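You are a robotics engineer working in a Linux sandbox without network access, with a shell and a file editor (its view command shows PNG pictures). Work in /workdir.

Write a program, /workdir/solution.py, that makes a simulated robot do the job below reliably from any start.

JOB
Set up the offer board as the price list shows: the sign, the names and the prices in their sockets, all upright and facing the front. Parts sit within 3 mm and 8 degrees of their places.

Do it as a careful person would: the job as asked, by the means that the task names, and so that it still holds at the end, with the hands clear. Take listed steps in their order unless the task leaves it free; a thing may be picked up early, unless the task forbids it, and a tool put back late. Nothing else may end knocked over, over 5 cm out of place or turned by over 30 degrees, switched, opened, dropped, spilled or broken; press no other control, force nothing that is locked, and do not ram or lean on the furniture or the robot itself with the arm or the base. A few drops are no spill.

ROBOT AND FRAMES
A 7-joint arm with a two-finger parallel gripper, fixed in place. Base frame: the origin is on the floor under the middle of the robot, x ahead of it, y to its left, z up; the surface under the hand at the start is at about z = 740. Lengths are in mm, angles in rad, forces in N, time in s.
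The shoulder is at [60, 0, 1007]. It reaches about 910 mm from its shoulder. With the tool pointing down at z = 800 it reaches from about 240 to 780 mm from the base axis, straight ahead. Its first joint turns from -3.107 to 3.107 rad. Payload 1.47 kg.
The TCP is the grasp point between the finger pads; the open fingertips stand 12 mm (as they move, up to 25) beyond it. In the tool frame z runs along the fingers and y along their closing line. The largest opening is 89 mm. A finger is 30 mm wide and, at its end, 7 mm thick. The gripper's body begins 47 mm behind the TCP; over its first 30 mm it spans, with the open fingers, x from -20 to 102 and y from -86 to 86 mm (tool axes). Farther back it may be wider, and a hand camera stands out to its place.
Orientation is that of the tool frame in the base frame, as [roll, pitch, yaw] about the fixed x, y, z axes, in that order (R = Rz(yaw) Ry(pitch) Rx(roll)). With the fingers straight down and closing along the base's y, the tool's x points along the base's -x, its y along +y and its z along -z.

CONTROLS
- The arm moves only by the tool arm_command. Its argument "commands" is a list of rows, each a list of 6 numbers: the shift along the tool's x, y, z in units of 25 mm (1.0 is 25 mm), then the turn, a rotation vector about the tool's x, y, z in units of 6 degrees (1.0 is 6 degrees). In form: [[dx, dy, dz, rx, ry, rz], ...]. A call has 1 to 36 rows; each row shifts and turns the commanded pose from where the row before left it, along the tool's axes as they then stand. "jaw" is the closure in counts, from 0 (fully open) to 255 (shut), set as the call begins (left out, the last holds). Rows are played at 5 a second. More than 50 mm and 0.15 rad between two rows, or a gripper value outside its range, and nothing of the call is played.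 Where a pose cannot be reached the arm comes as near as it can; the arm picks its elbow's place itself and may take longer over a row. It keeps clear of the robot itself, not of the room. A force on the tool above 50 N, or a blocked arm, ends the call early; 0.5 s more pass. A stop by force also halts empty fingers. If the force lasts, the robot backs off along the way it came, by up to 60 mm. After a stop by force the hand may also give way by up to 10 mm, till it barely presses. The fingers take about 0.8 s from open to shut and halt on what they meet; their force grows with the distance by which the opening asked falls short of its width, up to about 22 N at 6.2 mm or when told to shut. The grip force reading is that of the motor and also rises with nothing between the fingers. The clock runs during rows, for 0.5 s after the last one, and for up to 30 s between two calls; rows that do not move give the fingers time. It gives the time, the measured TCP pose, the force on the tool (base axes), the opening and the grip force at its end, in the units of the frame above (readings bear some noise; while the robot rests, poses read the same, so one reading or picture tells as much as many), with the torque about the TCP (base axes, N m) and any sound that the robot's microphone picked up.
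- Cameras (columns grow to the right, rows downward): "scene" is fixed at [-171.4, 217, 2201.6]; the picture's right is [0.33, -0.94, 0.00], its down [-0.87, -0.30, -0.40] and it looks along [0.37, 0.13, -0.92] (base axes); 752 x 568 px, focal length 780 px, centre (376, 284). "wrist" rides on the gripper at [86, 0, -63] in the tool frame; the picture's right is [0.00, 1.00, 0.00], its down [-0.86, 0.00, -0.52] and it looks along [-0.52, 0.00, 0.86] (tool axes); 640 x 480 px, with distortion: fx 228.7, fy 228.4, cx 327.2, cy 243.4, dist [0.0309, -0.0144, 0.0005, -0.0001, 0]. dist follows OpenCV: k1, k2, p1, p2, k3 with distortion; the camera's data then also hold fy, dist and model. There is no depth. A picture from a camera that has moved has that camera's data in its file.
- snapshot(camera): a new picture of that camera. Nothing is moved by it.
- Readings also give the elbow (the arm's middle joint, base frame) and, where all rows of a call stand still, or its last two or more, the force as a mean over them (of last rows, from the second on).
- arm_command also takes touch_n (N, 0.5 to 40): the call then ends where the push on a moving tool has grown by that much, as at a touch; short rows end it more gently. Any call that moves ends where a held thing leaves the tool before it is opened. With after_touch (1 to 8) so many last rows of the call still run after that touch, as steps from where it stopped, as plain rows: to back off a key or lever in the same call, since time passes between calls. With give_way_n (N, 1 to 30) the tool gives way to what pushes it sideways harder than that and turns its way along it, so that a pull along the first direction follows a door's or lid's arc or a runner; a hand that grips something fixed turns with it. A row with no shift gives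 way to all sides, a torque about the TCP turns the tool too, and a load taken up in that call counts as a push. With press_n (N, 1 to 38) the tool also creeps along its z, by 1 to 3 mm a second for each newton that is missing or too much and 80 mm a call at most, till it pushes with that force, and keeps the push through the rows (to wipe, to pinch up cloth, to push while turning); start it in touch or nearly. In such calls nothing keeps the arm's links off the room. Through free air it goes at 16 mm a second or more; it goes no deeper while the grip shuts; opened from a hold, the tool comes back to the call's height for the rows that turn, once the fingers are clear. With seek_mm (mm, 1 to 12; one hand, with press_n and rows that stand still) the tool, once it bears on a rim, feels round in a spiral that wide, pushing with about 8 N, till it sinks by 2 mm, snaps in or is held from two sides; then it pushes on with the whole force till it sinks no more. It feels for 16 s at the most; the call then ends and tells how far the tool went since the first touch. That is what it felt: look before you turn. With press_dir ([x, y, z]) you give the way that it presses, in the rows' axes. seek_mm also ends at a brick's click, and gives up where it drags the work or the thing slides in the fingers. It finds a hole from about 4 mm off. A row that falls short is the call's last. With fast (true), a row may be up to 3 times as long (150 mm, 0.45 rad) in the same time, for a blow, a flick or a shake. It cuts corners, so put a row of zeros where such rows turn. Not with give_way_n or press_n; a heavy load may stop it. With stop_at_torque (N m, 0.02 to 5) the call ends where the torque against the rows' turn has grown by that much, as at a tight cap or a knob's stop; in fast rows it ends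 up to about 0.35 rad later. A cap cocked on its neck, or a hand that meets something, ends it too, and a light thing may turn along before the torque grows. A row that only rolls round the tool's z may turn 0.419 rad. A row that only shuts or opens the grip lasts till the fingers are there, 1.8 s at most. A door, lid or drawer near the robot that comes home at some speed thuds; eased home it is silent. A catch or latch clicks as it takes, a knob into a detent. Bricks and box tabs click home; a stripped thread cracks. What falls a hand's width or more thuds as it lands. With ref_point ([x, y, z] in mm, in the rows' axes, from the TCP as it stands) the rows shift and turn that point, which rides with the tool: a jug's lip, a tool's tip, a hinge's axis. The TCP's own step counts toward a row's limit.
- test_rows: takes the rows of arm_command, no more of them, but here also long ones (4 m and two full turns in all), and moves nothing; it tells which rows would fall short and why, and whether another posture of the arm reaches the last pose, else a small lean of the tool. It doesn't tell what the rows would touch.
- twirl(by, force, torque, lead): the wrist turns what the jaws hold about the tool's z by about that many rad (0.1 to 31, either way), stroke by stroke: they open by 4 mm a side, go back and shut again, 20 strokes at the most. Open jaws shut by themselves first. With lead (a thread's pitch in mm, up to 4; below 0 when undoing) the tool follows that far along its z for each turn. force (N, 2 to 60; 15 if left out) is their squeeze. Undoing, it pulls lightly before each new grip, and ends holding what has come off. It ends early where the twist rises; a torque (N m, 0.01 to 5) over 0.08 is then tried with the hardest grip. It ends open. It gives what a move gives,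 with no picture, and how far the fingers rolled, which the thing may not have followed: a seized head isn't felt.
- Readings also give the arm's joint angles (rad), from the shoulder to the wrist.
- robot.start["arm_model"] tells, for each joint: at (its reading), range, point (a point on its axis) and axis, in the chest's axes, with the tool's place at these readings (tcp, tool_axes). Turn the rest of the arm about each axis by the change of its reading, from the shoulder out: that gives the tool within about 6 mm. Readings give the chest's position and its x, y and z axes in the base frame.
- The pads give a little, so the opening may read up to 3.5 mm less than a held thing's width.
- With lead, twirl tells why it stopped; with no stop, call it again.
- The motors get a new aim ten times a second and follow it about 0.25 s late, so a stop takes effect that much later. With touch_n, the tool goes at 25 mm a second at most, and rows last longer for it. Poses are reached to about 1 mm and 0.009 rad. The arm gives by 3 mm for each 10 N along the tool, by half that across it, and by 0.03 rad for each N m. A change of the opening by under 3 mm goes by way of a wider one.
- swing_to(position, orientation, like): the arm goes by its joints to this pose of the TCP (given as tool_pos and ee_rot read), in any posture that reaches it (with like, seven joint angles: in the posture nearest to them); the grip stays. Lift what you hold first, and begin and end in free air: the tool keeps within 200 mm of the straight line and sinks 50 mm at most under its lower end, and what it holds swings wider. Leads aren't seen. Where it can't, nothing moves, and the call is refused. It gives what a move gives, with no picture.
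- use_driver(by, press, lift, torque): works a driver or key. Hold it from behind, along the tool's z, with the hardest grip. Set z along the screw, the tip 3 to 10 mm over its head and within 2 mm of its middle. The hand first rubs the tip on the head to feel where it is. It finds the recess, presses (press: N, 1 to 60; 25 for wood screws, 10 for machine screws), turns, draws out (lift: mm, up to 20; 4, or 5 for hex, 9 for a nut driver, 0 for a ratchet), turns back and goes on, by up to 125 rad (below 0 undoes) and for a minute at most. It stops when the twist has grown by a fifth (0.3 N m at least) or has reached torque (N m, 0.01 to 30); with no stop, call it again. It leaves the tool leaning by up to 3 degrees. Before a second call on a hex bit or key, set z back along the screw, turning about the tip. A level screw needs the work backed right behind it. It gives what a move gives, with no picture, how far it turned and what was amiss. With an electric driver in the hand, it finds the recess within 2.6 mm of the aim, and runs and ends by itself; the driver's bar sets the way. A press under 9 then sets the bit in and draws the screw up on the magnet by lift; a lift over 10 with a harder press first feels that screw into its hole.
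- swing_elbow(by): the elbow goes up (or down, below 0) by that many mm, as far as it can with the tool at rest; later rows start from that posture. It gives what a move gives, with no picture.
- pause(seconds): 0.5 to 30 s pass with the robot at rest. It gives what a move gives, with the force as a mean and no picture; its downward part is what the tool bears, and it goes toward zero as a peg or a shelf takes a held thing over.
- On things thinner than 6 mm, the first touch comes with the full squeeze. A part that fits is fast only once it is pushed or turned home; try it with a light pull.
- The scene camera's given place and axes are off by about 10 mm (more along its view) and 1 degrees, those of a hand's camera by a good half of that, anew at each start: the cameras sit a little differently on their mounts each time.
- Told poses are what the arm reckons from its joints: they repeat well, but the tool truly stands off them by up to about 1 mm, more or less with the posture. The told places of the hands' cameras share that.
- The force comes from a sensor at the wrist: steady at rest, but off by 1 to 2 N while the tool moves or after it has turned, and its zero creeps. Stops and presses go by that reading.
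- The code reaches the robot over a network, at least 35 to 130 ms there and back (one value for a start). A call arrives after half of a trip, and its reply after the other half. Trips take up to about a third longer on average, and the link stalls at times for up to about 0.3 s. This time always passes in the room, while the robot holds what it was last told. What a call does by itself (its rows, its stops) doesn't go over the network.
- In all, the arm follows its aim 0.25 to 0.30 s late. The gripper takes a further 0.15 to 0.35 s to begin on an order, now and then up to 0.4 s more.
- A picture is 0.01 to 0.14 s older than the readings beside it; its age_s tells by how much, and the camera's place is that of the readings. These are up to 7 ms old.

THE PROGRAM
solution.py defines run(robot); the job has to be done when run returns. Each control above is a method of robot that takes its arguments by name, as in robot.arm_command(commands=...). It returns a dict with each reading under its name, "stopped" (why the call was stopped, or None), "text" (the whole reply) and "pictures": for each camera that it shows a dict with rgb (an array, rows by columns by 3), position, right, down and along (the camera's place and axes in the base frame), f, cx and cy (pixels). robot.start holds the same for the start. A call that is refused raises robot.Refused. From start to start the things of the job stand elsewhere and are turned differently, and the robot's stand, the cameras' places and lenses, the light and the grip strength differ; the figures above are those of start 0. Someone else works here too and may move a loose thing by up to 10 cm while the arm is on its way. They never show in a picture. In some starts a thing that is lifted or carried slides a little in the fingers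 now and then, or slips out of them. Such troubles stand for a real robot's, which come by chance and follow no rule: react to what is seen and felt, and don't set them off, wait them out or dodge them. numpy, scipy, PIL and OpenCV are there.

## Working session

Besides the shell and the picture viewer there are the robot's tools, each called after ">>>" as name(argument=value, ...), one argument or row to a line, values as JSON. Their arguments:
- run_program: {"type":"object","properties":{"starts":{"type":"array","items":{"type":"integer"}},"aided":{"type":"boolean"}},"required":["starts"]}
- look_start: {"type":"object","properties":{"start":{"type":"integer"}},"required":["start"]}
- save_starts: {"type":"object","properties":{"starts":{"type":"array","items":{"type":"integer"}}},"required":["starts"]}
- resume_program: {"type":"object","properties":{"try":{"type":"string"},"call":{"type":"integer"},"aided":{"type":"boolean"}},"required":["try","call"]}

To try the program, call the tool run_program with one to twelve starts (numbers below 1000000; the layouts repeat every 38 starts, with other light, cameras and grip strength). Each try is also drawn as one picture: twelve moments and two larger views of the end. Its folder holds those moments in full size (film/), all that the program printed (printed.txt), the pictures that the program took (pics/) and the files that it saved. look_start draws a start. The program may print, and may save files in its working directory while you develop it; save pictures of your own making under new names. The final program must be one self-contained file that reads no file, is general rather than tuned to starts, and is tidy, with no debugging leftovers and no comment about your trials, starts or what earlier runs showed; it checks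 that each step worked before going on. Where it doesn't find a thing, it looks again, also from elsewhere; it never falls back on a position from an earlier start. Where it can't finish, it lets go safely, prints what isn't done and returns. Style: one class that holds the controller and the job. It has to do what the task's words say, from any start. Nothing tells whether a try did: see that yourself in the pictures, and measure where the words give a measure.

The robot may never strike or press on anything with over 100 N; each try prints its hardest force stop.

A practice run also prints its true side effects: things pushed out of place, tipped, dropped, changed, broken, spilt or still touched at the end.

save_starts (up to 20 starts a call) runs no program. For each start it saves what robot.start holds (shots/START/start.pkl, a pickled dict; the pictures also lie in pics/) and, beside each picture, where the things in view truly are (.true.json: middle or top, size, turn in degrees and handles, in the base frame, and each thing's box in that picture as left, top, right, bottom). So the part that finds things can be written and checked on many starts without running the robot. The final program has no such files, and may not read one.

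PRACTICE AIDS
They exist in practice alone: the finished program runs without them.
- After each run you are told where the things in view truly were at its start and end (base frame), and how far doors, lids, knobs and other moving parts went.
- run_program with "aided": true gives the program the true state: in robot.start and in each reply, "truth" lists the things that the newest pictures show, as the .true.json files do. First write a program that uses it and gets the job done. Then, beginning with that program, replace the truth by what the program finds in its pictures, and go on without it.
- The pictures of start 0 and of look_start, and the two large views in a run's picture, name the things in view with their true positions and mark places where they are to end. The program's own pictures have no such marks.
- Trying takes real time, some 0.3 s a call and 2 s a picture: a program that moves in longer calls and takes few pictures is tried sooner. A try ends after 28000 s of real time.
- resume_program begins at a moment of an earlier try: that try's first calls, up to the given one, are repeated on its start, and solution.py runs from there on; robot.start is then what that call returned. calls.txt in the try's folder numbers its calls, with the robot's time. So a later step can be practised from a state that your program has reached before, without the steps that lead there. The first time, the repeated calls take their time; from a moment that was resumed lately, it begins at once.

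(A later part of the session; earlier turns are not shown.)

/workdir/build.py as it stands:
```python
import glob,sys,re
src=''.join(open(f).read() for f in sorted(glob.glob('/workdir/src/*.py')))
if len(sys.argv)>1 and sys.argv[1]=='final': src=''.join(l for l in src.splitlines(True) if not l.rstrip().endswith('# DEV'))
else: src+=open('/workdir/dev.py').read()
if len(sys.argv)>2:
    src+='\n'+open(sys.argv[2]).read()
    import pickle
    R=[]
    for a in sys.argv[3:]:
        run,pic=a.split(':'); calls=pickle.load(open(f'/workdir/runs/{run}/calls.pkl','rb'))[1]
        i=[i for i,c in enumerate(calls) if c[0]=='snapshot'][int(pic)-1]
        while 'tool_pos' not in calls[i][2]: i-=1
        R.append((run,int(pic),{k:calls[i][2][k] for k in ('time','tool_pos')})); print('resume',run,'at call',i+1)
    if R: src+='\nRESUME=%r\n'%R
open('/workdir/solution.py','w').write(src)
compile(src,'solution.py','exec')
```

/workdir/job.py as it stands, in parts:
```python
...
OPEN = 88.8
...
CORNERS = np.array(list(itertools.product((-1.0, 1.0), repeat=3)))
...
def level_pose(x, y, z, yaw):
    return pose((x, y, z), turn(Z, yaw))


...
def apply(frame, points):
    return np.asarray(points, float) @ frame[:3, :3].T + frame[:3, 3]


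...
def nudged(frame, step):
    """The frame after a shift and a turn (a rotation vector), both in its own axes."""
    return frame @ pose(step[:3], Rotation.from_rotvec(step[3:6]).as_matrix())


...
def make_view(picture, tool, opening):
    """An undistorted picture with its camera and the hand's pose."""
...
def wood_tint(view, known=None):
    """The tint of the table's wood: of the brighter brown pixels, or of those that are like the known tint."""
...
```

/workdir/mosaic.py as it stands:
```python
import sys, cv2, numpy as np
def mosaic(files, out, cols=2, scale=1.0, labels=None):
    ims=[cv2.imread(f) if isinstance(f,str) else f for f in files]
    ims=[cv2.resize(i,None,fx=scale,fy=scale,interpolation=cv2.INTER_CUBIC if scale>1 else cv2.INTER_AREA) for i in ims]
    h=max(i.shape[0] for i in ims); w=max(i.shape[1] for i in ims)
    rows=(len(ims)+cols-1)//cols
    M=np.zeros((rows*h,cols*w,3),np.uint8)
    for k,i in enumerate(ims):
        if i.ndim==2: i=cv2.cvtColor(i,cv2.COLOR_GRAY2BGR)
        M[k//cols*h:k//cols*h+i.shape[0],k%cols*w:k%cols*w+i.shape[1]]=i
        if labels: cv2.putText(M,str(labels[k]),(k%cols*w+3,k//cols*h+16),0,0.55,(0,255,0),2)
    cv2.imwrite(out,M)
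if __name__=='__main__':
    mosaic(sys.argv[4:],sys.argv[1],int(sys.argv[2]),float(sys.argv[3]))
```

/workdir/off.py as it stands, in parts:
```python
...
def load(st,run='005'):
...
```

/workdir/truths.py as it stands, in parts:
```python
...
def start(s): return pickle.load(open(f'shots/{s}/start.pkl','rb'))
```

```bash
cd /workdir
python build.py; ls shots | head -3; ls shots/0 shots/0/pics; head -c 700 shots/0/pics/*wrist.true.json | tr -d ' \n'
```

```text
0
1
10
shots/0:
pics
start.pkl

shots/0/pics:
000_scene.json
000_scene.png
000_scene.true.json
000_wrist.json
000_wrist.png
000_wrist.true.json
{"time_s":0.0,"things":[{"name":"offerboard","centre":[414.0,400.0,798.0],"size":[260.0,202.0,116.0],"yaw":-45.0,"tilt":0,"foot_top_z":[740.0,856.0],"box":[327,-5,643,288]},{"name":"offersign","centre":[264.0,646.0,772.0],"size":[160.0,14.0,56.0],"yaw":-45.0,"tilt":0,"foot_top_z":[744.0,800.0],"box":[595,3,682,90]},{"name":"soysaucenameblock","centre":[245.0,561.0,762.0],"size":[88.0,18.0,36.0],"yaw":66.0,"tilt":0,"foot_top_z":[744.0,780.0],"box":[577,-28,668,41]},{"name":"numbersevenblock","centre":[416.0,138.0,758.0],"size":[26.0,18.0,36.0],"yaw":18.0,"tilt":0,"foot_top_z":[740.0,776.0],"box":[247
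```

>>> save_starts(
  starts=[2000,2001,2002,2003,2004,2005,2006,2007,2008,2009,2010,2011,2012,2013,2014,2015,2016,2017,2018,947825],
)

```text
shots/2000: start.pkl, pics/000_scene.true.json, pics/000_wrist.true.json
shots/2001: start.pkl, pics/000_scene.true.json, pics/000_wrist.true.json
shots/2002: start.pkl, pics/000_scene.true.json, pics/000_wrist.true.json
shots/2003: start.pkl, pics/000_scene.true.json, pics/000_wrist.true.json
shots/2004: start.pkl, pics/000_scene.true.json, pics/000_wrist.true.json
shots/2005: start.pkl, pics/000_scene.true.json, pics/000_wrist.true.json
shots/2006: start.pkl, pics/000_scene.true.json, pics/000_wrist.true.json
shots/2007: start.pkl, pics/000_scene.true.json, pics/000_wrist.true.json
shots/2008: start.pkl, pics/000_scene.true.json, pics/000_wrist.true.json
shots/2009: start.pkl, pics/000_scene.true.json, pics/000_wrist.true.json
shots/2010: start.pkl, pics/000_scene.true.json, pics/000_wrist.true.json
shots/2011: start.pkl, pics/000_scene.true.json, pics/000_wrist.true.json
shots/2012: start.pkl, pics/000_scene.true.json, pics/000_wrist.true.json
shots/2013: start.pkl, pics/000_scene.true.json, pics/000_wrist.true.json
shots/2014: start.pkl, pics/000_scene.true.json, pics/000_wrist.true.json
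shots/2015: start.pkl, pics/000_scene.true.json, pics/000_wrist.true.json
shots/2016: start.pkl, pics/000_scene.true.json, pics/000_wrist.true.json
shots/2017: start.pkl, pics/000_scene.true.json, pics/000_wrist.true.json
shots/2018: start.pkl, pics/000_scene.true.json, pics/000_wrist.true.json
shots/947825: start.pkl, pics/000_scene.true.json, pics/000_wrist.true.json
```

>>> save_starts(
  starts=[2019,2020,2021,2022,2023,2024,2025,2026,2027,2028,2029,2030,2031,2032,2033,2034,2035,2036,2037,2038],
)

```text
shots/2019: start.pkl, pics/000_scene.true.json, pics/000_wrist.true.json
shots/2020: start.pkl, pics/000_scene.true.json, pics/000_wrist.true.json
shots/2021: start.pkl, pics/000_scene.true.json, pics/000_wrist.true.json
shots/2022: start.pkl, pics/000_scene.true.json, pics/000_wrist.true.json
shots/2023: start.pkl, pics/000_scene.true.json, pics/000_wrist.true.json
shots/2024: start.pkl, pics/000_scene.true.json, pics/000_wrist.true.json
shots/2025: start.pkl, pics/000_scene.true.json, pics/000_wrist.true.json
shots/2026: start.pkl, pics/000_scene.true.json, pics/000_wrist.true.json
shots/2027: start.pkl, pics/000_scene.true.json, pics/000_wrist.true.json
shots/2028: start.pkl, pics/000_scene.true.json, pics/000_wrist.true.json
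shots/2029: start.pkl, pics/000_scene.true.json, pics/000_wrist.true.json
shots/2030: start.pkl, pics/000_scene.true.json, pics/000_wrist.true.json
shots/2031: start.pkl, pics/000_scene.true.json, pics/000_wrist.true.json
shots/2032: start.pkl, pics/000_scene.true.json, pics/000_wrist.true.json
shots/2033: start.pkl, pics/000_scene.true.json, pics/000_wrist.true.json
shots/2034: start.pkl, pics/000_scene.true.json, pics/000_wrist.true.json
shots/2035: start.pkl, pics/000_scene.true.json, pics/000_wrist.true.json
shots/2036: start.pkl, pics/000_scene.true.json, pics/000_wrist.true.json
shots/2037: start.pkl, pics/000_scene.true.json, pics/000_wrist.true.json
shots/2038: start.pkl, pics/000_scene.true.json, pics/000_wrist.true.json
```

>>> save_starts(
  starts=[2039,2040,2041,2042,2043,2044,2045,2046,2047,2048,2049,2050,2051,2052,2053,2054,2055,2056,2057,2058],
)

```text
shots/2039: start.pkl, pics/000_scene.true.json, pics/000_wrist.true.json
shots/2040: start.pkl, pics/000_scene.true.json, pics/000_wrist.true.json
shots/2041: start.pkl, pics/000_scene.true.json, pics/000_wrist.true.json
shots/2042: start.pkl, pics/000_scene.true.json, pics/000_wrist.true.json
shots/2043: start.pkl, pics/000_scene.true.json, pics/000_wrist.true.json
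shots/2044: start.pkl, pics/000_scene.true.json, pics/000_wrist.true.json
shots/2045: start.pkl, pics/000_scene.true.json, pics/000_wrist.true.json
shots/2046: start.pkl, pics/000_scene.true.json, pics/000_wrist.true.json
shots/2047: start.pkl, pics/000_scene.true.json, pics/000_wrist.true.json
shots/2048: start.pkl, pics/000_scene.true.json, pics/000_wrist.true.json
shots/2049: start.pkl, pics/000_scene.true.json, pics/000_wrist.true.json
shots/2050: start.pkl, pics/000_scene.true.json, pics/000_wrist.true.json
shots/2051: start.pkl, pics/000_scene.true.json, pics/000_wrist.true.json
shots/2052: start.pkl, pics/000_scene.true.json, pics/000_wrist.true.json
shots/2053: start.pkl, pics/000_scene.true.json, pics/000_wrist.true.json
shots/2054: start.pkl, pics/000_scene.true.json, pics/000_wrist.true.json
shots/2055: start.pkl, pics/000_scene.true.json, pics/000_wrist.true.json
shots/2056: start.pkl, pics/000_scene.true.json, pics/000_wrist.true.json
shots/2057: start.pkl, pics/000_scene.true.json, pics/000_wrist.true.json
shots/2058: start.pkl, pics/000_scene.true.json, pics/000_wrist.true.json
```

>>> save_starts(
  starts=[2059,2060,2061,2062,2063,2064,2065,2066,2067,2068,2069,2070,2071,2072,2073,2074,2075,2076,2077,2078],
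)

```text
shots/2059: start.pkl, pics/000_scene.true.json, pics/000_wrist.true.json
shots/2060: start.pkl, pics/000_scene.true.json, pics/000_wrist.true.json
shots/2061: start.pkl, pics/000_scene.true.json, pics/000_wrist.true.json
shots/2062: start.pkl, pics/000_scene.true.json, pics/000_wrist.true.json
shots/2063: start.pkl, pics/000_scene.true.json, pics/000_wrist.true.json
shots/2064: start.pkl, pics/000_scene.true.json, pics/000_wrist.true.json
shots/2065: start.pkl, pics/000_scene.true.json, pics/000_wrist.true.json
shots/2066: start.pkl, pics/000_scene.true.json, pics/000_wrist.true.json
shots/2067: start.pkl, pics/000_scene.true.json, pics/000_wrist.true.json
shots/2068: start.pkl, pics/000_scene.true.json, pics/000_wrist.true.json
shots/2069: start.pkl, pics/000_scene.true.json, pics/000_wrist.true.json
shots/2070: start.pkl, pics/000_scene.true.json, pics/000_wrist.true.json
shots/2071: start.pkl, pics/000_scene.true.json, pics/000_wrist.true.json
shots/2072: start.pkl, pics/000_scene.true.json, pics/000_wrist.true.json
shots/2073: start.pkl, pics/000_scene.true.json, pics/000_wrist.true.json
shots/2074: start.pkl, pics/000_scene.true.json, pics/000_wrist.true.json
shots/2075: start.pkl, pics/000_scene.true.json, pics/000_wrist.true.json
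shots/2076: start.pkl, pics/000_scene.true.json, pics/000_wrist.true.json
shots/2077: start.pkl, pics/000_scene.true.json, pics/000_wrist.true.json
shots/2078: start.pkl, pics/000_scene.true.json, pics/000_wrist.true.json
```

>>> save_starts(
  starts=[2079,2080,2081,2082,2083,2084,2085,2086,2087,2088,2089,2090,2091,2092,2093,2094,2095,2096,2097,2098],
)

```text
shots/2079: start.pkl, pics/000_scene.true.json, pics/000_wrist.true.json
shots/2080: start.pkl, pics/000_scene.true.json, pics/000_wrist.true.json
shots/2081: start.pkl, pics/000_scene.true.json, pics/000_wrist.true.json
shots/2082: start.pkl, pics/000_scene.true.json, pics/000_wrist.true.json
shots/2083: start.pkl, pics/000_scene.true.json, pics/000_wrist.true.json
shots/2084: start.pkl, pics/000_scene.true.json, pics/000_wrist.true.json
shots/2085: start.pkl, pics/000_scene.true.json, pics/000_wrist.true.json
shots/2086: start.pkl, pics/000_scene.true.json, pics/000_wrist.true.json
shots/2087: start.pkl, pics/000_scene.true.json, pics/000_wrist.true.json
shots/2088: start.pkl, pics/000_scene.true.json, pics/000_wrist.true.json
shots/2089: start.pkl, pics/000_scene.true.json, pics/000_wrist.true.json
shots/2090: start.pkl, pics/000_scene.true.json, pics/000_wrist.true.json
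shots/2091: start.pkl, pics/000_scene.true.json, pics/000_wrist.true.json
shots/2092: start.pkl, pics/000_scene.true.json, pics/000_wrist.true.json
shots/2093: start.pkl, pics/000_scene.true.json, pics/000_wrist.true.json
shots/2094: start.pkl, pics/000_scene.true.json, pics/000_wrist.true.json
shots/2095: start.pkl, pics/000_scene.true.json, pics/000_wrist.true.json
shots/2096: start.pkl, pics/000_scene.true.json, pics/000_wrist.true.json
shots/2097: start.pkl, pics/000_scene.true.json, pics/000_wrist.true.json
shots/2098: start.pkl, pics/000_scene.true.json, pics/000_wrist.true.json
```

>>> save_starts(
  starts=[2099,2100,2101,2102,2103,2104,2105,2106,2107,2108,2109,2110,2111,2112,2113,2114,2115,2116,2117,2118],
)

```text
shots/2099: start.pkl, pics/000_scene.true.json, pics/000_wrist.true.json
shots/2100: start.pkl, pics/000_scene.true.json, pics/000_wrist.true.json
shots/2101: start.pkl, pics/000_scene.true.json, pics/000_wrist.true.json
shots/2102: start.pkl, pics/000_scene.true.json, pics/000_wrist.true.json
shots/2103: start.pkl, pics/000_scene.true.json, pics/000_wrist.true.json
shots/2104: start.pkl, pics/000_scene.true.json, pics/000_wrist.true.json
shots/2105: start.pkl, pics/000_scene.true.json, pics/000_wrist.true.json
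shots/2106: start.pkl, pics/000_scene.true.json, pics/000_wrist.true.json
shots/2107: start.pkl, pics/000_scene.true.json, pics/000_wrist.true.json
shots/2108: start.pkl, pics/000_scene.true.json, pics/000_wrist.true.json
shots/2109: start.pkl, pics/000_scene.true.json, pics/000_wrist.true.json
shots/2110: start.pkl, pics/000_scene.true.json, pics/000_wrist.true.json
shots/2111: start.pkl, pics/000_scene.true.json, pics/000_wrist.true.json
shots/2112: start.pkl, pics/000_scene.true.json, pics/000_wrist.true.json
shots/2113: start.pkl, pics/000_scene.true.json, pics/000_wrist.true.json
shots/2114: start.pkl, pics/000_scene.true.json, pics/000_wrist.true.json
shots/2115: start.pkl, pics/000_scene.true.json, pics/000_wrist.true.json
shots/2116: start.pkl, pics/000_scene.true.json, pics/000_wrist.true.json
shots/2117: start.pkl, pics/000_scene.true.json, pics/000_wrist.true.json
shots/2118: start.pkl, pics/000_scene.true.json, pics/000_wrist.true.json
```

>>> save_starts(
  starts=[2119,2120,2121,2122,2123,2124,2125,2126,2127,2128,2129,2130,2131,2132,2133,2134,2135,2136,2137,2138],
)

```text
shots/2119: start.pkl, pics/000_scene.true.json, pics/000_wrist.true.json
shots/2120: start.pkl, pics/000_scene.true.json, pics/000_wrist.true.json
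shots/2121: start.pkl, pics/000_scene.true.json, pics/000_wrist.true.json
shots/2122: start.pkl, pics/000_scene.true.json, pics/000_wrist.true.json
shots/2123: start.pkl, pics/000_scene.true.json, pics/000_wrist.true.json
shots/2124: start.pkl, pics/000_scene.true.json, pics/000_wrist.true.json
shots/2125: start.pkl, pics/000_scene.true.json, pics/000_wrist.true.json
shots/2126: start.pkl, pics/000_scene.true.json, pics/000_wrist.true.json
shots/2127: start.pkl, pics/000_scene.true.json, pics/000_wrist.true.json
shots/2128: start.pkl, pics/000_scene.true.json, pics/000_wrist.true.json
shots/2129: start.pkl, pics/000_scene.true.json, pics/000_wrist.true.json
shots/2130: start.pkl, pics/000_scene.true.json, pics/000_wrist.true.json
shots/2131: start.pkl, pics/000_scene.true.json, pics/000_wrist.true.json
shots/2132: start.pkl, pics/000_scene.true.json, pics/000_wrist.true.json
shots/2133: start.pkl, pics/000_scene.true.json, pics/000_wrist.true.json
shots/2134: start.pkl, pics/000_scene.true.json, pics/000_wrist.true.json
shots/2135: start.pkl, pics/000_scene.true.json, pics/000_wrist.true.json
shots/2136: start.pkl, pics/000_scene.true.json, pics/000_wrist.true.json
shots/2137: start.pkl, pics/000_scene.true.json, pics/000_wrist.true.json
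shots/2138: start.pkl, pics/000_scene.true.json, pics/000_wrist.true.json
```

>>> save_starts(
  starts=[2139,2140,2141,2142,2143,2144,2145,2146,2147,2148,2149,2150,2151,2152,2153,2154,2155,2156,2157,2158],
)

```text
shots/2139: start.pkl, pics/000_scene.true.json, pics/000_wrist.true.json
shots/2140: start.pkl, pics/000_scene.true.json, pics/000_wrist.true.json
shots/2141: start.pkl, pics/000_scene.true.json, pics/000_wrist.true.json
shots/2142: start.pkl, pics/000_scene.true.json, pics/000_wrist.true.json
shots/2143: start.pkl, pics/000_scene.true.json, pics/000_wrist.true.json
shots/2144: start.pkl, pics/000_scene.true.json, pics/000_wrist.true.json
shots/2145: start.pkl, pics/000_scene.true.json, pics/000_wrist.true.json
shots/2146: start.pkl, pics/000_scene.true.json, pics/000_wrist.true.json
shots/2147: start.pkl, pics/000_scene.true.json, pics/000_wrist.true.json
shots/2148: start.pkl, pics/000_scene.true.json, pics/000_wrist.true.json
shots/2149: start.pkl, pics/000_scene.true.json, pics/000_wrist.true.json
shots/2150: start.pkl, pics/000_scene.true.json, pics/000_wrist.true.json
shots/2151: start.pkl, pics/000_scene.true.json, pics/000_wrist.true.json
shots/2152: start.pkl, pics/000_scene.true.json, pics/000_wrist.true.json
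shots/2153: start.pkl, pics/000_scene.true.json, pics/000_wrist.true.json
shots/2154: start.pkl, pics/000_scene.true.json, pics/000_wrist.true.json
shots/2155: start.pkl, pics/000_scene.true.json, pics/000_wrist.true.json
shots/2156: start.pkl, pics/000_scene.true.json, pics/000_wrist.true.json
shots/2157: start.pkl, pics/000_scene.true.json, pics/000_wrist.true.json
shots/2158: start.pkl, pics/000_scene.true.json, pics/000_wrist.true.json
```

>>> save_starts(
  starts=[2159,2160,2161,2162,2163,2164,2165,2166,2167,2168,2169,2170,2171,2172,2173,2174,2175,2176,2177,2178],
)

```text
shots/2159: start.pkl, pics/000_scene.true.json, pics/000_wrist.true.json
shots/2160: start.pkl, pics/000_scene.true.json, pics/000_wrist.true.json
shots/2161: start.pkl, pics/000_scene.true.json, pics/000_wrist.true.json
shots/2162: start.pkl, pics/000_scene.true.json, pics/000_wrist.true.json
shots/2163: start.pkl, pics/000_scene.true.json, pics/000_wrist.true.json
shots/2164: start.pkl, pics/000_scene.true.json, pics/000_wrist.true.json
shots/2165: start.pkl, pics/000_scene.true.json, pics/000_wrist.true.json
shots/2166: start.pkl, pics/000_scene.true.json, pics/000_wrist.true.json
shots/2167: start.pkl, pics/000_scene.true.json, pics/000_wrist.true.json
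shots/2168: start.pkl, pics/000_scene.true.json, pics/000_wrist.true.json
shots/2169: start.pkl, pics/000_scene.true.json, pics/000_wrist.true.json
shots/2170: start.pkl, pics/000_scene.true.json, pics/000_wrist.true.json
shots/2171: start.pkl, pics/000_scene.true.json, pics/000_wrist.true.json
shots/2172: start.pkl, pics/000_scene.true.json, pics/000_wrist.true.json
shots/2173: start.pkl, pics/000_scene.true.json, pics/000_wrist.true.json
shots/2174: start.pkl, pics/000_scene.true.json, pics/000_wrist.true.json
shots/2175: start.pkl, pics/000_scene.true.json, pics/000_wrist.true.json
shots/2176: start.pkl, pics/000_scene.true.json, pics/000_wrist.true.json
shots/2177: start.pkl, pics/000_scene.true.json, pics/000_wrist.true.json
shots/2178: start.pkl, pics/000_scene.true.json, pics/000_wrist.true.json
```

>>> save_starts(
  starts=[2179,2180,2181,2182,2183,2184,2185,2186,2187,2188,2189,2190,2191,2192,2193,2194,2195,2196,2197,2198],
)

```text
shots/2179: start.pkl, pics/000_scene.true.json, pics/000_wrist.true.json
shots/2180: start.pkl, pics/000_scene.true.json, pics/000_wrist.true.json
shots/2181: start.pkl, pics/000_scene.true.json, pics/000_wrist.true.json
shots/2182: start.pkl, pics/000_scene.true.json, pics/000_wrist.true.json
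shots/2183: start.pkl, pics/000_scene.true.json, pics/000_wrist.true.json
shots/2184: start.pkl, pics/000_scene.true.json, pics/000_wrist.true.json
shots/2185: start.pkl, pics/000_scene.true.json, pics/000_wrist.true.json
shots/2186: start.pkl, pics/000_scene.true.json, pics/000_wrist.true.json
shots/2187: start.pkl, pics/000_scene.true.json, pics/000_wrist.true.json
shots/2188: start.pkl, pics/000_scene.true.json, pics/000_wrist.true.json
shots/2189: start.pkl, pics/000_scene.true.json, pics/000_wrist.true.json
shots/2190: start.pkl, pics/000_scene.true.json, pics/000_wrist.true.json
shots/2191: start.pkl, pics/000_scene.true.json, pics/000_wrist.true.json
shots/2192: start.pkl, pics/000_scene.true.json, pics/000_wrist.true.json
shots/2193: start.pkl, pics/000_scene.true.json, pics/000_wrist.true.json
shots/2194: start.pkl, pics/000_scene.true.json, pics/000_wrist.true.json
shots/2195: start.pkl, pics/000_scene.true.json, pics/000_wrist.true.json
shots/2196: start.pkl, pics/000_scene.true.json, pics/000_wrist.true.json
shots/2197: start.pkl, pics/000_scene.true.json, pics/000_wrist.true.json
shots/2198: start.pkl, pics/000_scene.true.json, pics/000_wrist.true.json
```

```bash
cd /workdir && grep -c "one step may then pass" src/40_job.py && cat > t59.py <<'E'
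from off import *
import os
R=[]
for s in list(range(2000,2199))+[947825]+list(range(38)):
    if not os.path.exists(f'shots/{s}/start.pkl'): continue
    st=pickle.load(open(f'shots/{s}/start.pkl','rb')); p=st['pictures']['wrist']; rgb=p['rgb']; v=make_view(p,np.eye(4),OPEN)
    g=rgb[...,1].astype(np.float32)
    noise=np.median(abs(cv2.Laplacian(g,cv2.CV_32F))[g<250])/3; noise=np.mean(np.minimum(abs(cv2.Laplacian(g,cv2.CV_32F))[(g<250)],6*noise+3))/3.5
    G=lambda s_: np.hypot(*np.gradient(cv2.GaussianBlur(g,(0,0),s_)))
    a,b=G(.6),G(2.); m=(b>8)&(a>=cv2.dilate(a,np.ones((3,3)))*.9); sharp=np.median(a[m]/b[m])
    w=wood_tint(v)
    T=[t for t in json.load(open(f'shots/{s}/pics/000_wrist.true.json'))['things'] if 'block' in t['name'] and t['tilt']==0 and 0<t['box'][0] and t['box'][2]<640 and 0<t['box'][1] and t['box'][3]<480]
    off=np.full(6,np.nan)
    if len(T)>=5:
        def f(x):
            c=nudged(v.told,x); e=[]
            for t in T:
                P=apply(np.linalg.inv(c)@level_pose(*t['centre'],t['yaw']),CORNERS*np.array(t['size'])/2)
                q=cv2.projectPoints(P,np.zeros(3),np.zeros(3),v.lens,np.array(p['dist'],float))[0][:,0]; e+=list(np.r_[q.min(0),q.max(0)]-t['box'])
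            return np.r_[e,x/(8,8,14,.015,.015,.015)]
        r=least_squares(f,np.zeros(6),x_scale='jac',loss='soft_l1'); off=r.x*[1,1,1,1e3,1e3,1e3]
    R.append([s,sharp,noise,*w,*off])
R=np.array(R); np.save('tmp/cams.npy',R)
print('947825',R[R[:,0]==947825][0,1:])
for i,n in enumerate('sharp noise light red blue x y z rx ry rz'.split(),1):
    A=R[np.isfinite(R[:,i])]; o=A[np.argsort(A[:,i])]; f=lambda rows:' '.join('%d:%.2f'%(r[0],r[i]) for r in rows)
    print(n,'median %.2f |'%np.median(o[:,i]),f(o[:4]),'...',f(o[-4:]))
E
python t59.py
```

```text
1Traceback (most recent call last):
  File "/workdir/t59.py", line 12, in <module>
    T=[t for t in json.load(open(f'shots/{s}/pics/000_wrist.true.json'))['things'] if 'block' in t['name'] and t['tilt']==0 and 0<t['box'][0] and t['box'][2]<640 and 0<t['box'][1] and t['box'][3]<480]
                                                                                                                                  ~^^^^^^^
KeyError: 'box'
```

```bash
cd /workdir && sed -i "s/if 'block' in t\['name'\] and t\['tilt'\]==0/if 'block' in t['name'] and 'box' in t and t['tilt']==0/" t59.py && python t59.py
```

```text
947825 [  1.87   0.77   4.86   0.07  -0.22  -2.4    2.83 -21.45  -5.45 -12.91   0.51]
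sharp median 2.21 | 8:1.75 2190:1.75 2065:1.78 2111:1.80 ... 2183:2.60 2080:2.62 2079:2.66 2122:2.67
noise median 1.12 | 8:0.67 21:0.69 2004:0.70 2113:0.71 ... 2140:1.94 2123:1.95 2088:2.03 2150:2.07
light median 4.68 | 27:4.43 2179:4.44 20:4.45 2036:4.48 ... 2067:4.90 2138:4.93 2027:4.96 2150:4.96
red median 0.09 | 2154:-0.04 2:0.00 2098:0.01 22:0.01 ... 2037:0.16 2020:0.16 2109:0.16 2081:0.16
blue median -0.21 | 2198:-0.29 2083:-0.28 2037:-0.28 2033:-0.27 ... 2017:-0.13 2045:-0.12 2069:-0.12 2098:-0.11
x median 0.17 | 2143:-9.44 2012:-9.33 5:-7.78 11:-7.15 ... 2098:8.45 2092:8.68 2043:8.79 2113:9.07
y median 0.31 | 2159:-9.85 2191:-8.95 2011:-6.97 28:-6.88 ... 2032:8.18 2022:8.18 2148:8.63 2084:9.35
z median -0.26 | 947825:-21.45 22:-18.48 2019:-16.93 21:-16.28 ... 2037:15.25 2052:16.04 2123:17.25 2197:20.92
rx median 1.28 | 18:-13.17 2025:-12.52 2102:-10.53 2168:-10.35 ... 2182:12.54 2052:12.88 32:13.38 2190:21.16
ry median -1.41 | 2036:-17.65 2078:-17.00 2035:-15.05 2015:-14.75 ... 2161:14.76 2010:15.22 2005:15.24 2054:17.12
rz median 0.27 | 2070:-18.01 2049:-13.49 2016:-12.86 2054:-12.85 ... 2064:14.33 2018:15.30 2076:18.04 4:20.23
```

```bash
cd /workdir && python build.py
```

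```text
(no output)
```

>>> run_program(
  starts=[947825,932284,734466,2197,2190,2150,2154,2098,2179,2037],
  aided=true,
)

```text
start 947825: the program ran to its end; ended at 696 s after 402 calls; force stops 0; side effects: none; picture: runs/039_start947825/film.png
truly, at the start (base frame, mm): offer board middle [525.0, 90.0, 798.0], turned -90.0 degrees; offer sign middle [563.0, 358.0, 772.0], turned -83.0 degrees; soy sauce name block middle [465.0, 318.0, 762.0], turned 4.0 degrees; number seven block middle [514.0, -432.0, 758.0], turned -103.0 degrees; number nine block middle [300.0, -268.0, 758.0], turned -150.0 degrees; number five block middle [522.0, -96.0, 762.0], turned -23.0 degrees; oyster sauce name block middle [298.0, 317.0, 758.0], turned 104.0 degrees; number five block middle [342.0, -220.0, 758.0], turned 91.0 degrees; number eight block middle [699.0, 30.0, 758.0], turned 175.0 degrees; number zero block middle [340.0, -17.0, 758.0], turned -33.0 degrees; sugar name block middle [512.0, 535.0, 758.0], turned -31.0 degrees; number three block middle [626.0, -157.0, 758.0], turned -129.0 degrees; number six block middle [357.0, -273.0, 758.0], turned -1.0 degrees; number zero block middle [462.0, -291.0, 762.0], turned -92.0 degrees; number two block middle [415.0, -168.0, 762.0], turned -109.0 degrees; number one block middle [481.0, -227.0, 762.0], turned -89.0 degrees
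truly, at the end (base frame, mm): offer board middle [525.0, 90.0, 798.0], turned -90.0 degrees; offer sign middle [612.0, 90.0, 874.0], turned -90.0 degrees; soy sauce name block middle [560.0, 165.0, 831.0], turned -90.0 degrees; number seven block middle [559.0, 79.0, 831.0], turned -90.0 degrees; number nine block middle [559.0, 27.0, 831.0], turned -90.0 degrees; number five block middle [502.0, 78.0, 799.0], turned -90.0 degrees; oyster sauce name block middle [502.0, 164.0, 799.0], turned -90.0 degrees; number five block middle [560.0, -15.0, 831.0], turned -90.0 degrees; number eight block middle [501.0, 26.0, 799.0], turned -90.0 degrees; number zero block middle [443.0, -13.0, 767.0], turned -90.0 degrees; sugar name block middle [444.0, 165.0, 767.0], turned -90.0 degrees; number three block middle [444.0, 79.0, 767.0], turned -90.0 degrees; number six block middle [444.0, 27.0, 767.0], turned -90.0 degrees; number zero block middle [501.0, -13.0, 799.0], turned -90.0 degrees; number two block middle [414.0, -169.0, 762.0], turned -111.0 degrees; number tray middle [480.0, -197.0, 746.0], turned -89.0 degrees
'6': the part slipped out of the fingers
The offer board is set up.
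cpu 53 s, robot 696 s, 79 pictures

start 932284: the program ran to its end; ended at 578 s after 333 calls; force stops 0; side effects: none; picture: runs/039_start932284/film.png
truly, at the start (base frame, mm): offer board middle [283.0, 426.0, 798.0], turned -49.0 degrees; offer sign middle [133.0, 702.0, 772.0], turned -43.0 degrees; soy sauce name block middle [370.0, 561.0, 758.0], turned -33.0 degrees; number seven block middle [294.0, 159.0, 758.0], turned 105.0 degrees; number nine block middle [589.0, -31.0, 758.0], turned -80.0 degrees; number five block middle [561.0, 160.0, 762.0], turned 116.0 degrees; oyster sauce name block middle [68.0, 651.0, 762.0], turned -154.0 degrees; number five block middle [521.0, 124.0, 762.0], turned 87.0 degrees; number eight block middle [576.0, 227.0, 762.0], turned 81.0 degrees; number zero block middle [527.0, 380.0, 758.0], turned -104.0 degrees; sugar name block middle [132.0, 359.0, 758.0], turned -24.0 degrees; number three block middle [412.0, 37.0, 758.0], turned -171.0 degrees; number six block middle [447.0, 6.0, 758.0], turned -66.0 degrees; number zero block middle [671.0, 60.0, 758.0], turned -51.0 degrees; number two block middle [418.0, 175.0, 762.0], turned -65.0 degrees; number tray middle [486.0, 199.0, 746.0], turned -45.0 degrees
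truly, at the end (base frame, mm): offer board middle [283.0, 426.0, 798.0], turned -49.0 degrees; offer sign middle [349.0, 484.0, 874.0], turned -48.0 degrees; soy sauce name block middle [260.0, 505.0, 831.0], turned -49.0 degrees; number seven block middle [317.0, 440.0, 831.0], turned -48.0 degrees; number nine block middle [351.0, 401.0, 831.0], turned -49.0 degrees; number five block middle [377.0, 371.0, 831.0], turned -49.0 degrees; oyster sauce name block middle [217.0, 467.0, 799.0], turned -49.0 degrees; number five block middle [273.0, 402.0, 799.0], turned -49.0 degrees; number eight block middle [308.0, 363.0, 799.0], turned -49.0 degrees; number zero block middle [291.0, 295.0, 767.0], turned -49.0 degrees; sugar name block middle [173.0, 429.0, 767.0], turned -49.0 degrees; number three block middle [230.0, 364.0, 767.0], turned -49.0 degrees; number six block middle [265.0, 325.0, 767.0], turned -49.0 degrees; number zero block middle [334.0, 333.0, 799.0], turned -49.0 degrees; number two block middle [418.0, 175.0, 762.0], turned -65.0 degrees; vinegar name block middle [0.0, 605.0, 762.0], turned -49.0 degrees
The offer board is set up.
cpu 43 s, robot 578 s, 66 pictures

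start 734466: the program ran to its end; ended at 611 s after 341 calls; force stops 0; side effects: none; picture: runs/039_start734466/film.png
truly, at the start (base frame, mm): offer board middle [403.0, 467.0, 798.0], turned -54.0 degrees; offer sign middle [264.0, 716.0, 772.0], turned -45.0 degrees; soy sauce name block middle [187.0, 695.0, 762.0], turned -106.0 degrees; number seven block middle [257.0, 331.0, 758.0], turned -154.0 degrees; number nine block middle [450.0, 159.0, 758.0], turned 98.0 degrees; number five block middle [627.0, 243.0, 762.0], turned -48.0 degrees; oyster sauce name block middle [206.0, 416.0, 758.0], turned 127.0 degrees; number five block middle [683.0, 368.0, 758.0], turned 30.0 degrees; number eight block middle [830.0, 93.0, 758.0], turned -172.0 degrees; number zero block middle [726.0, 2.0, 758.0], turned -152.0 degrees; sugar name block middle [322.0, 768.0, 758.0], turned -76.0 degrees; number three block middle [597.0, 136.0, 762.0], turned -42.0 degrees; number six block middle [584.0, -9.0, 758.0], turned 37.0 degrees; number zero block middle [610.0, 332.0, 762.0], turned 178.0 degrees; number two block middle [529.0, 201.0, 762.0], turned -67.0 degrees; number one block middle [618.0, 200.0, 762.0], turned -47.0 degrees
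truly, at the end (base frame, mm): offer board middle [403.0, 467.0, 798.0], turned -54.0 degrees; offer sign middle [472.0, 518.0, 874.0], turned -54.0 degrees; soy sauce name block middle [387.0, 548.0, 831.0], turned -54.0 degrees; number seven block middle [438.0, 479.0, 831.0], turned -54.0 degrees; number nine block middle [468.0, 436.0, 831.0], turned -54.0 degrees; number five block middle [492.0, 404.0, 831.0], turned -54.0 degrees; oyster sauce name block middle [341.0, 513.0, 799.0], turned -54.0 degrees; number five block middle [392.0, 444.0, 799.0], turned -54.0 degrees; number eight block middle [422.0, 401.0, 799.0], turned -54.0 degrees; number zero block middle [445.0, 370.0, 799.0], turned -54.0 degrees; sugar name block middle [293.0, 480.0, 767.0], turned -54.0 degrees; number three block middle [344.0, 410.0, 767.0], turned -54.0 degrees; number six block middle [376.0, 368.0, 767.0], turned -54.0 degrees; number zero block middle [399.0, 335.0, 767.0], turned -54.0 degrees; number two block middle [529.0, 201.0, 762.0], turned -67.0 degrees; number tray middle [597.0, 223.0, 746.0], turned -47.0 degrees
The offer board is set up.
cpu 46 s, robot 611 s, 66 pictures

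start 2197: the program ran to its end; ended at 612 s after 344 calls; force stops 0; side effects: none; picture: runs/039_start2197/film.png
truly, at the start (base frame, mm): offer board middle [527.0, 105.0, 798.0], turned -4.0 degrees; offer sign middle [537.0, 388.0, 772.0], turned -89.0 degrees; soy sauce name block middle [319.0, 337.0, 762.0], turned -81.0 degrees; number seven block middle [343.0, 43.0, 758.0], turned 100.0 degrees; number nine block middle [557.0, -171.0, 758.0], turned -118.0 degrees; number five block middle [256.0, -249.0, 758.0], turned 177.0 degrees; oyster sauce name block middle [609.0, 276.0, 758.0], turned 114.0 degrees; number five block middle [309.0, -390.0, 758.0], turned -137.0 degrees; number eight block middle [260.0, -172.0, 758.0], turned 115.0 degrees; number zero block middle [256.0, -118.0, 758.0], turned 1.0 degrees; sugar name block middle [290.0, 176.0, 758.0], turned -60.0 degrees; number three block middle [690.0, -180.0, 758.0], turned 48.0 degrees; number six block middle [346.0, -457.0, 758.0], turned -172.0 degrees; number zero block middle [354.0, -2.0, 758.0], turned 180.0 degrees; name tray middle [429.0, 387.0, 746.0], turned -89.0 degrees; vinegar name block middle [376.0, 416.0, 762.0], turned -95.0 degrees
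truly, at the end (base frame, mm): offer board middle [527.0, 105.0, 798.0], turned -4.0 degrees; offer sign middle [533.0, 192.0, 874.0], turned -4.0 degrees; soy sauce name block middle [456.0, 145.0, 831.0], turned -4.0 degrees; number seven block middle [541.0, 139.0, 831.0], turned -3.0 degrees; number nine block middle [593.0, 136.0, 831.0], turned -4.0 degrees; number five block middle [538.0, 81.0, 799.0], turned -4.0 degrees; oyster sauce name block middle [451.0, 87.0, 799.0], turned -4.0 degrees; number five block middle [634.0, 133.0, 831.0], turned -4.0 degrees; number eight block middle [590.0, 78.0, 799.0], turned -4.0 degrees; number zero block middle [629.0, 75.0, 799.0], turned -4.0 degrees; sugar name block middle [448.0, 29.0, 767.0], turned -4.0 degrees; number three block middle [533.0, 23.0, 767.0], turned -4.0 degrees; number six block middle [585.0, 19.0, 767.0], turned -4.0 degrees; number zero block middle [625.0, 17.0, 767.0], turned -4.0 degrees; number two block middle [363.0, -142.0, 762.0], turned -122.0 degrees; number tray middle [420.0, -185.0, 746.0], turned -102.0 degrees
solution.py:535: RuntimeWarning: Mean of empty slice.
  colour = (inside[:, rim, 0].mean(1) + inside[:, top, 0].mean(1)) / 2 - outside[:, rim, 0].mean(1)
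  ret = um.true_divide(
The offer board is set up.
cpu 45 s, robot 612 s, 67 pictures

start 2190: the program ran to its end; ended at 553 s after 304 calls; force stops 0; side effects: none; picture: runs/039_start2190/film.png
truly, at the start (base frame, mm): offer board middle [381.0, 457.0, 798.0], turned 36.0 degrees; offer sign middle [174.0, 655.0, 772.0], turned -45.0 degrees; soy sauce name block middle [159.0, 578.0, 762.0], turned -173.0 degrees; number seven block middle [568.0, 179.0, 762.0], turned -22.0 degrees; number nine block middle [260.0, 172.0, 758.0], turned 14.0 degrees; number five block middle [577.0, -87.0, 758.0], turned 74.0 degrees; oyster sauce name block middle [177.0, 318.0, 758.0], turned 35.0 degrees; number five block middle [238.0, 250.0, 758.0], turned 18.0 degrees; number eight block middle [493.0, 117.0, 762.0], turned 88.0 degrees; number zero block middle [666.0, 406.0, 758.0], turned -11.0 degrees; sugar name block middle [120.0, 357.0, 758.0], turned -98.0 degrees; number three block middle [305.0, 251.0, 758.0], turned -20.0 degrees; number six block middle [450.0, 2.0, 758.0], turned -41.0 degrees; number zero block middle [380.0, 61.0, 758.0], turned -173.0 degrees; number two block middle [440.0, 133.0, 762.0], turned -65.0 degrees; number one block middle [529.0, 136.0, 762.0], turned -45.0 degrees
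truly, at the end (base frame, mm): offer board middle [381.0, 457.0, 798.0], turned 36.0 degrees; offer sign middle [330.0, 527.0, 874.0], turned 36.0 degrees; soy sauce name block middle [300.0, 441.0, 831.0], turned 36.0 degrees; number seven block middle [370.0, 493.0, 831.0], turned 36.0 degrees; number nine block middle [413.0, 522.0, 831.0], turned 36.0 degrees; number five block middle [445.0, 546.0, 831.0], turned 36.0 degrees; oyster sauce name block middle [334.0, 394.0, 799.0], turned 36.0 degrees; number five block middle [405.0, 445.0, 799.0], turned 36.0 degrees; number eight block middle [446.0, 475.0, 799.0], turned 36.0 degrees; number zero block middle [513.0, 452.0, 767.0], turned 36.0 degrees; sugar name block middle [369.0, 348.0, 767.0], turned 36.0 degrees; number three block middle [438.0, 398.0, 767.0], turned 36.0 degrees; number six block middle [480.0, 428.0, 767.0], turned 36.0 degrees; number zero block middle [479.0, 499.0, 799.0], turned 36.0 degrees; number two block middle [440.0, 133.0, 762.0], turned -65.0 degrees; number tray middle [507.0, 158.0, 746.0], turned -45.0 degrees
'0': the part slipped out of the fingers
The offer board is set up.
cpu 44 s, robot 553 s, 60 pictures

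start 2150: the program ran to its end; ended at 739 s after 406 calls; force stops 0; side effects: none; picture: runs/039_start2150/film.png
truly, at the start (base frame, mm): offer board middle [436.0, 359.0, 798.0], turned -49.0 degrees; offer sign middle [289.0, 621.0, 772.0], turned -43.0 degrees; soy sauce name block middle [237.0, 522.0, 762.0], turned -40.0 degrees; number seven block middle [679.0, 414.0, 758.0], turned 74.0 degrees; number nine block middle [748.0, 355.0, 758.0], turned 154.0 degrees; number five block middle [682.0, 287.0, 758.0], turned 81.0 degrees; oyster sauce name block middle [204.0, 331.0, 758.0], turned 171.0 degrees; number five block middle [610.0, 300.0, 749.0], turned -179.0 degrees; number eight block middle [396.0, 107.0, 758.0], turned -113.0 degrees; number zero block middle [440.0, 123.0, 749.0], turned -65.0 degrees; sugar name block middle [278.0, 559.0, 762.0], turned -60.0 degrees; number three block middle [670.0, 67.0, 762.0], turned 71.0 degrees; number six block middle [283.0, 291.0, 758.0], turned -174.0 degrees; number zero block middle [689.0, -145.0, 758.0], turned 6.0 degrees; number two block middle [552.0, 92.0, 762.0], turned -65.0 degrees; number tray middle [619.0, 117.0, 746.0], turned -45.0 degrees
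truly, at the end (base frame, mm): offer board middle [436.0, 359.0, 798.0], turned -49.0 degrees; offer sign middle [501.0, 417.0, 874.0], turned -49.0 degrees; soy sauce name block middle [414.0, 437.0, 831.0], turned -49.0 degrees; number seven block middle [470.0, 373.0, 831.0], turned -50.0 degrees; number nine block middle [504.0, 333.0, 831.0], turned -49.0 degrees; number five block middle [425.0, 335.0, 799.0], turned -49.0 degrees; oyster sauce name block middle [370.0, 399.0, 799.0], turned -49.0 degrees; number five block middle [530.0, 304.0, 831.0], turned -49.0 degrees; number eight block middle [460.0, 296.0, 799.0], turned -49.0 degrees; number zero block middle [486.0, 265.0, 799.0], turned -49.0 degrees; sugar name block middle [325.0, 361.0, 767.0], turned -49.0 degrees; number three block middle [383.0, 297.0, 767.0], turned -49.0 degrees; number six block middle [416.0, 258.0, 767.0], turned -49.0 degrees; number zero block middle [442.0, 227.0, 767.0], turned -49.0 degrees; number two block middle [552.0, 92.0, 762.0], turned -65.0 degrees; number one block middle [640.0, 95.0, 762.0], turned -45.0 degrees
The offer board is set up.
cpu 49 s, robot 739 s, 75 pictures

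start 2154: the program ran to its end; ended at 738 s after 412 calls; force stops 0; side effects: none; picture: runs/039_start2154/film.png
truly, at the start (base frame, mm): offer board middle [450.0, 445.0, 798.0], turned -45.0 degrees; offer sign middle [299.0, 702.0, 772.0], turned -56.0 degrees; soy sauce name block middle [213.0, 422.0, 758.0], turned 33.0 degrees; number seven block middle [407.0, 245.0, 758.0], turned -36.0 degrees; number nine block middle [686.0, 15.0, 758.0], turned 108.0 degrees; number five block middle [702.0, 319.0, 758.0], turned -127.0 degrees; oyster sauce name block middle [274.0, 334.0, 758.0], turned -87.0 degrees; number five block middle [630.0, 230.0, 762.0], turned -159.0 degrees; number eight block middle [687.0, 503.0, 758.0], turned 154.0 degrees; number zero block middle [385.0, 209.0, 758.0], turned 49.0 degrees; sugar name block middle [250.0, 686.0, 762.0], turned -73.0 degrees; number three block middle [618.0, 75.0, 762.0], turned 111.0 degrees; number six block middle [511.0, 83.0, 758.0], turned 109.0 degrees; number zero block middle [766.0, 3.0, 758.0], turned -39.0 degrees; number two block middle [552.0, 163.0, 762.0], turned -65.0 degrees; number tray middle [619.0, 187.0, 746.0], turned -45.0 degrees
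truly, at the end (base frame, mm): offer board middle [450.0, 445.0, 798.0], turned -45.0 degrees; offer sign middle [512.0, 506.0, 874.0], turned -45.0 degrees; soy sauce name block middle [423.0, 522.0, 831.0], turned -45.0 degrees; number seven block middle [483.0, 460.0, 831.0], turned -45.0 degrees; number nine block middle [519.0, 424.0, 831.0], turned -45.0 degrees; number five block middle [549.0, 396.0, 831.0], turned -45.0 degrees; oyster sauce name block middle [381.0, 481.0, 799.0], turned -45.0 degrees; number five block middle [442.0, 420.0, 799.0], turned -45.0 degrees; number eight block middle [478.0, 383.0, 799.0], turned -45.0 degrees; number zero block middle [466.0, 314.0, 767.0], turned -46.0 degrees; sugar name block middle [340.0, 440.0, 767.0], turned -45.0 degrees; number three block middle [401.0, 379.0, 767.0], turned -45.0 degrees; number six block middle [437.0, 343.0, 767.0], turned -45.0 degrees; number zero block middle [507.0, 355.0, 799.0], turned -45.0 degrees; number two block middle [552.0, 163.0, 762.0], turned -65.0 degrees; name tray middle [209.0, 643.0, 746.0], turned -56.0 degrees
'8': the part slipped out of the fingers
The offer board is set up.
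cpu 55 s, robot 738 s, 78 pictures

start 2098: the program ran to its end; ended at 610 s after 337 calls; force stops 0; side effects: none; picture: runs/039_start2098/film.png
truly, at the start (base frame, mm): offer board middle [418.0, 457.0, 798.0], turned -51.0 degrees; offer sign middle [264.0, 716.0, 772.0], turned -45.0 degrees; soy sauce name block middle [250.0, 607.0, 762.0], turned 16.0 degrees; number seven block middle [763.0, 155.0, 758.0], turned 33.0 degrees; number nine block middle [551.0, 288.0, 762.0], turned 36.0 degrees; number five block middle [636.0, 440.0, 758.0], turned -46.0 degrees; oyster sauce name block middle [374.0, 692.0, 758.0], turned 97.0 degrees; number five block middle [281.0, 295.0, 758.0], turned -77.0 degrees; number eight block middle [513.0, 301.0, 762.0], turned -138.0 degrees; number zero block middle [576.0, 256.0, 762.0], turned -60.0 degrees; sugar name block middle [32.0, 553.0, 758.0], turned 153.0 degrees; number three block middle [471.0, 120.0, 758.0], turned 28.0 degrees; number six block middle [378.0, 249.0, 758.0], turned 121.0 degrees; number zero block middle [650.0, 268.0, 762.0], turned 32.0 degrees; number two block middle [516.0, 198.0, 762.0], turned -65.0 degrees; vinegar name block middle [129.0, 624.0, 762.0], turned -51.0 degrees
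truly, at the end (base frame, mm): offer board middle [418.0, 457.0, 798.0], turned -51.0 degrees; offer sign middle [486.0, 512.0, 874.0], turned -51.0 degrees; soy sauce name block middle [399.0, 537.0, 831.0], turned -51.0 degrees; number seven block middle [453.0, 470.0, 831.0], turned -51.0 degrees; number nine block middle [486.0, 429.0, 831.0], turned -51.0 degrees; number five block middle [511.0, 398.0, 831.0], turned -51.0 degrees; oyster sauce name block middle [354.0, 499.0, 799.0], turned -51.0 degrees; number five block middle [408.0, 433.0, 799.0], turned -51.0 degrees; number eight block middle [441.0, 393.0, 799.0], turned -51.0 degrees; number zero block middle [422.0, 325.0, 767.0], turned -51.0 degrees; sugar name block middle [309.0, 463.0, 767.0], turned -51.0 degrees; number three block middle [363.0, 396.0, 767.0], turned -51.0 degrees; number six block middle [396.0, 357.0, 767.0], turned -51.0 degrees; number zero block middle [466.0, 361.0, 799.0], turned -51.0 degrees; vinegar name block middle [129.0, 624.0, 762.0], turned -51.0 degrees; name tray middle [187.0, 640.0, 746.0], turned -45.0 degrees
The offer board is set up.
cpu 47 s, robot 610 s, 65 pictures

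start 2179: the program ran to its end; ended at 644 s after 357 calls; force stops 0; side effects: none; picture: runs/039_start2179/film.png
truly, at the start (base frame, mm): offer board middle [389.0, 434.0, 798.0], turned -43.0 degrees; offer sign middle [228.0, 681.0, 772.0], turned -45.0 degrees; soy sauce name block middle [156.0, 654.0, 762.0], turned -24.0 degrees; number seven block middle [479.0, 33.0, 758.0], turned -85.0 degrees; number nine block middle [616.0, -53.0, 758.0], turned 155.0 degrees; number five block middle [324.0, 187.0, 758.0], turned -163.0 degrees; oyster sauce name block middle [57.0, 442.0, 749.0], turned 110.0 degrees; number five block middle [258.0, 358.0, 758.0], turned -111.0 degrees; number eight block middle [448.0, 97.0, 758.0], turned -171.0 degrees; number zero block middle [577.0, 105.0, 762.0], turned 66.0 degrees; sugar name block middle [182.0, 403.0, 758.0], turned 148.0 degrees; number three block middle [677.0, 403.0, 758.0], turned -63.0 degrees; number six block middle [335.0, 288.0, 758.0], turned 119.0 degrees; number zero block middle [695.0, 108.0, 758.0], turned 164.0 degrees; number two block middle [481.0, 163.0, 762.0], turned -65.0 degrees; number one block middle [569.0, 166.0, 762.0], turned -45.0 degrees
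truly, at the end (base frame, mm): offer board middle [389.0, 434.0, 798.0], turned -43.0 degrees; offer sign middle [449.0, 497.0, 874.0], turned -43.0 degrees; soy sauce name block middle [358.0, 510.0, 831.0], turned -43.0 degrees; number seven block middle [422.0, 452.0, 831.0], turned -43.0 degrees; number nine block middle [460.0, 416.0, 831.0], turned -43.0 degrees; number five block middle [488.0, 388.0, 831.0], turned -43.0 degrees; oyster sauce name block middle [319.0, 468.0, 799.0], turned -44.0 degrees; number five block middle [382.0, 408.0, 799.0], turned -43.0 degrees; number eight block middle [420.0, 373.0, 799.0], turned -43.0 degrees; number zero block middle [409.0, 303.0, 767.0], turned -43.0 degrees; sugar name block middle [280.0, 425.0, 767.0], turned -43.0 degrees; number three block middle [342.0, 367.0, 767.0], turned -43.0 degrees; number six block middle [380.0, 332.0, 767.0], turned -43.0 degrees; number zero block middle [450.0, 345.0, 799.0], turned -43.0 degrees; name tray middle [152.0, 605.0, 746.0], turned -45.0 degrees; vinegar name block middle [93.0, 588.0, 762.0], turned -51.0 degrees
The offer board is set up.
cpu 46 s, robot 644 s, 69 pictures

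start 2037: the program ran to its end; ended at 664 s after 365 calls; force stops 0; side effects: none; picture: runs/039_start2037/film.png
truly, at the start (base frame, mm): offer board middle [492.0, 421.0, 798.0], turned -132.0 degrees; offer sign middle [214.0, 665.0, 772.0], turned -43.0 degrees; soy sauce name block middle [271.0, 471.0, 758.0], turned 36.0 degrees; number seven block middle [509.0, 164.0, 762.0], turned -65.0 degrees; number nine block middle [374.0, 216.0, 758.0], turned 99.0 degrees; number five block middle [658.0, -89.0, 758.0], turned 88.0 degrees; oyster sauce name block middle [226.0, 259.0, 758.0], turned -20.0 degrees; number five block middle [633.0, 276.0, 758.0], turned 33.0 degrees; number eight block middle [726.0, -71.0, 758.0], turned -148.0 degrees; number zero block middle [298.0, 193.0, 758.0], turned 39.0 degrees; sugar name block middle [152.0, 361.0, 758.0], turned -139.0 degrees; number three block middle [430.0, 19.0, 758.0], turned -128.0 degrees; number six block middle [712.0, -16.0, 758.0], turned 49.0 degrees; number zero block middle [573.0, 308.0, 758.0], turned 131.0 degrees; vinegar name block middle [83.0, 568.0, 762.0], turned -49.0 degrees; name tray middle [141.0, 586.0, 746.0], turned -43.0 degrees
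truly, at the end (base frame, mm): offer board middle [492.0, 421.0, 798.0], turned -132.0 degrees; offer sign middle [557.0, 363.0, 874.0], turned -132.0 degrees; soy sauce name block middle [567.0, 453.0, 831.0], turned -132.0 degrees; number seven block middle [511.0, 389.0, 831.0], turned -132.0 degrees; number nine block middle [475.0, 350.0, 831.0], turned -132.0 degrees; number five block middle [448.0, 321.0, 831.0], turned -132.0 degrees; oyster sauce name block middle [524.0, 491.0, 799.0], turned -131.0 degrees; number five block middle [467.0, 428.0, 799.0], turned -131.0 degrees; number eight block middle [433.0, 389.0, 799.0], turned -132.0 degrees; number zero block middle [406.0, 360.0, 799.0], turned -132.0 degrees; sugar name block middle [481.0, 530.0, 767.0], turned -131.0 degrees; number three block middle [424.0, 467.0, 767.0], turned -132.0 degrees; number six block middle [390.0, 428.0, 767.0], turned -132.0 degrees; number zero block middle [363.0, 398.0, 767.0], turned -132.0 degrees; name tray middle [141.0, 586.0, 746.0], turned -43.0 degrees; number two block middle [481.0, 92.0, 762.0], turned -65.0 degrees
'0': the part slipped out of the fingers
The offer board is set up.
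cpu 50 s, robot 664 s, 67 pictures
```

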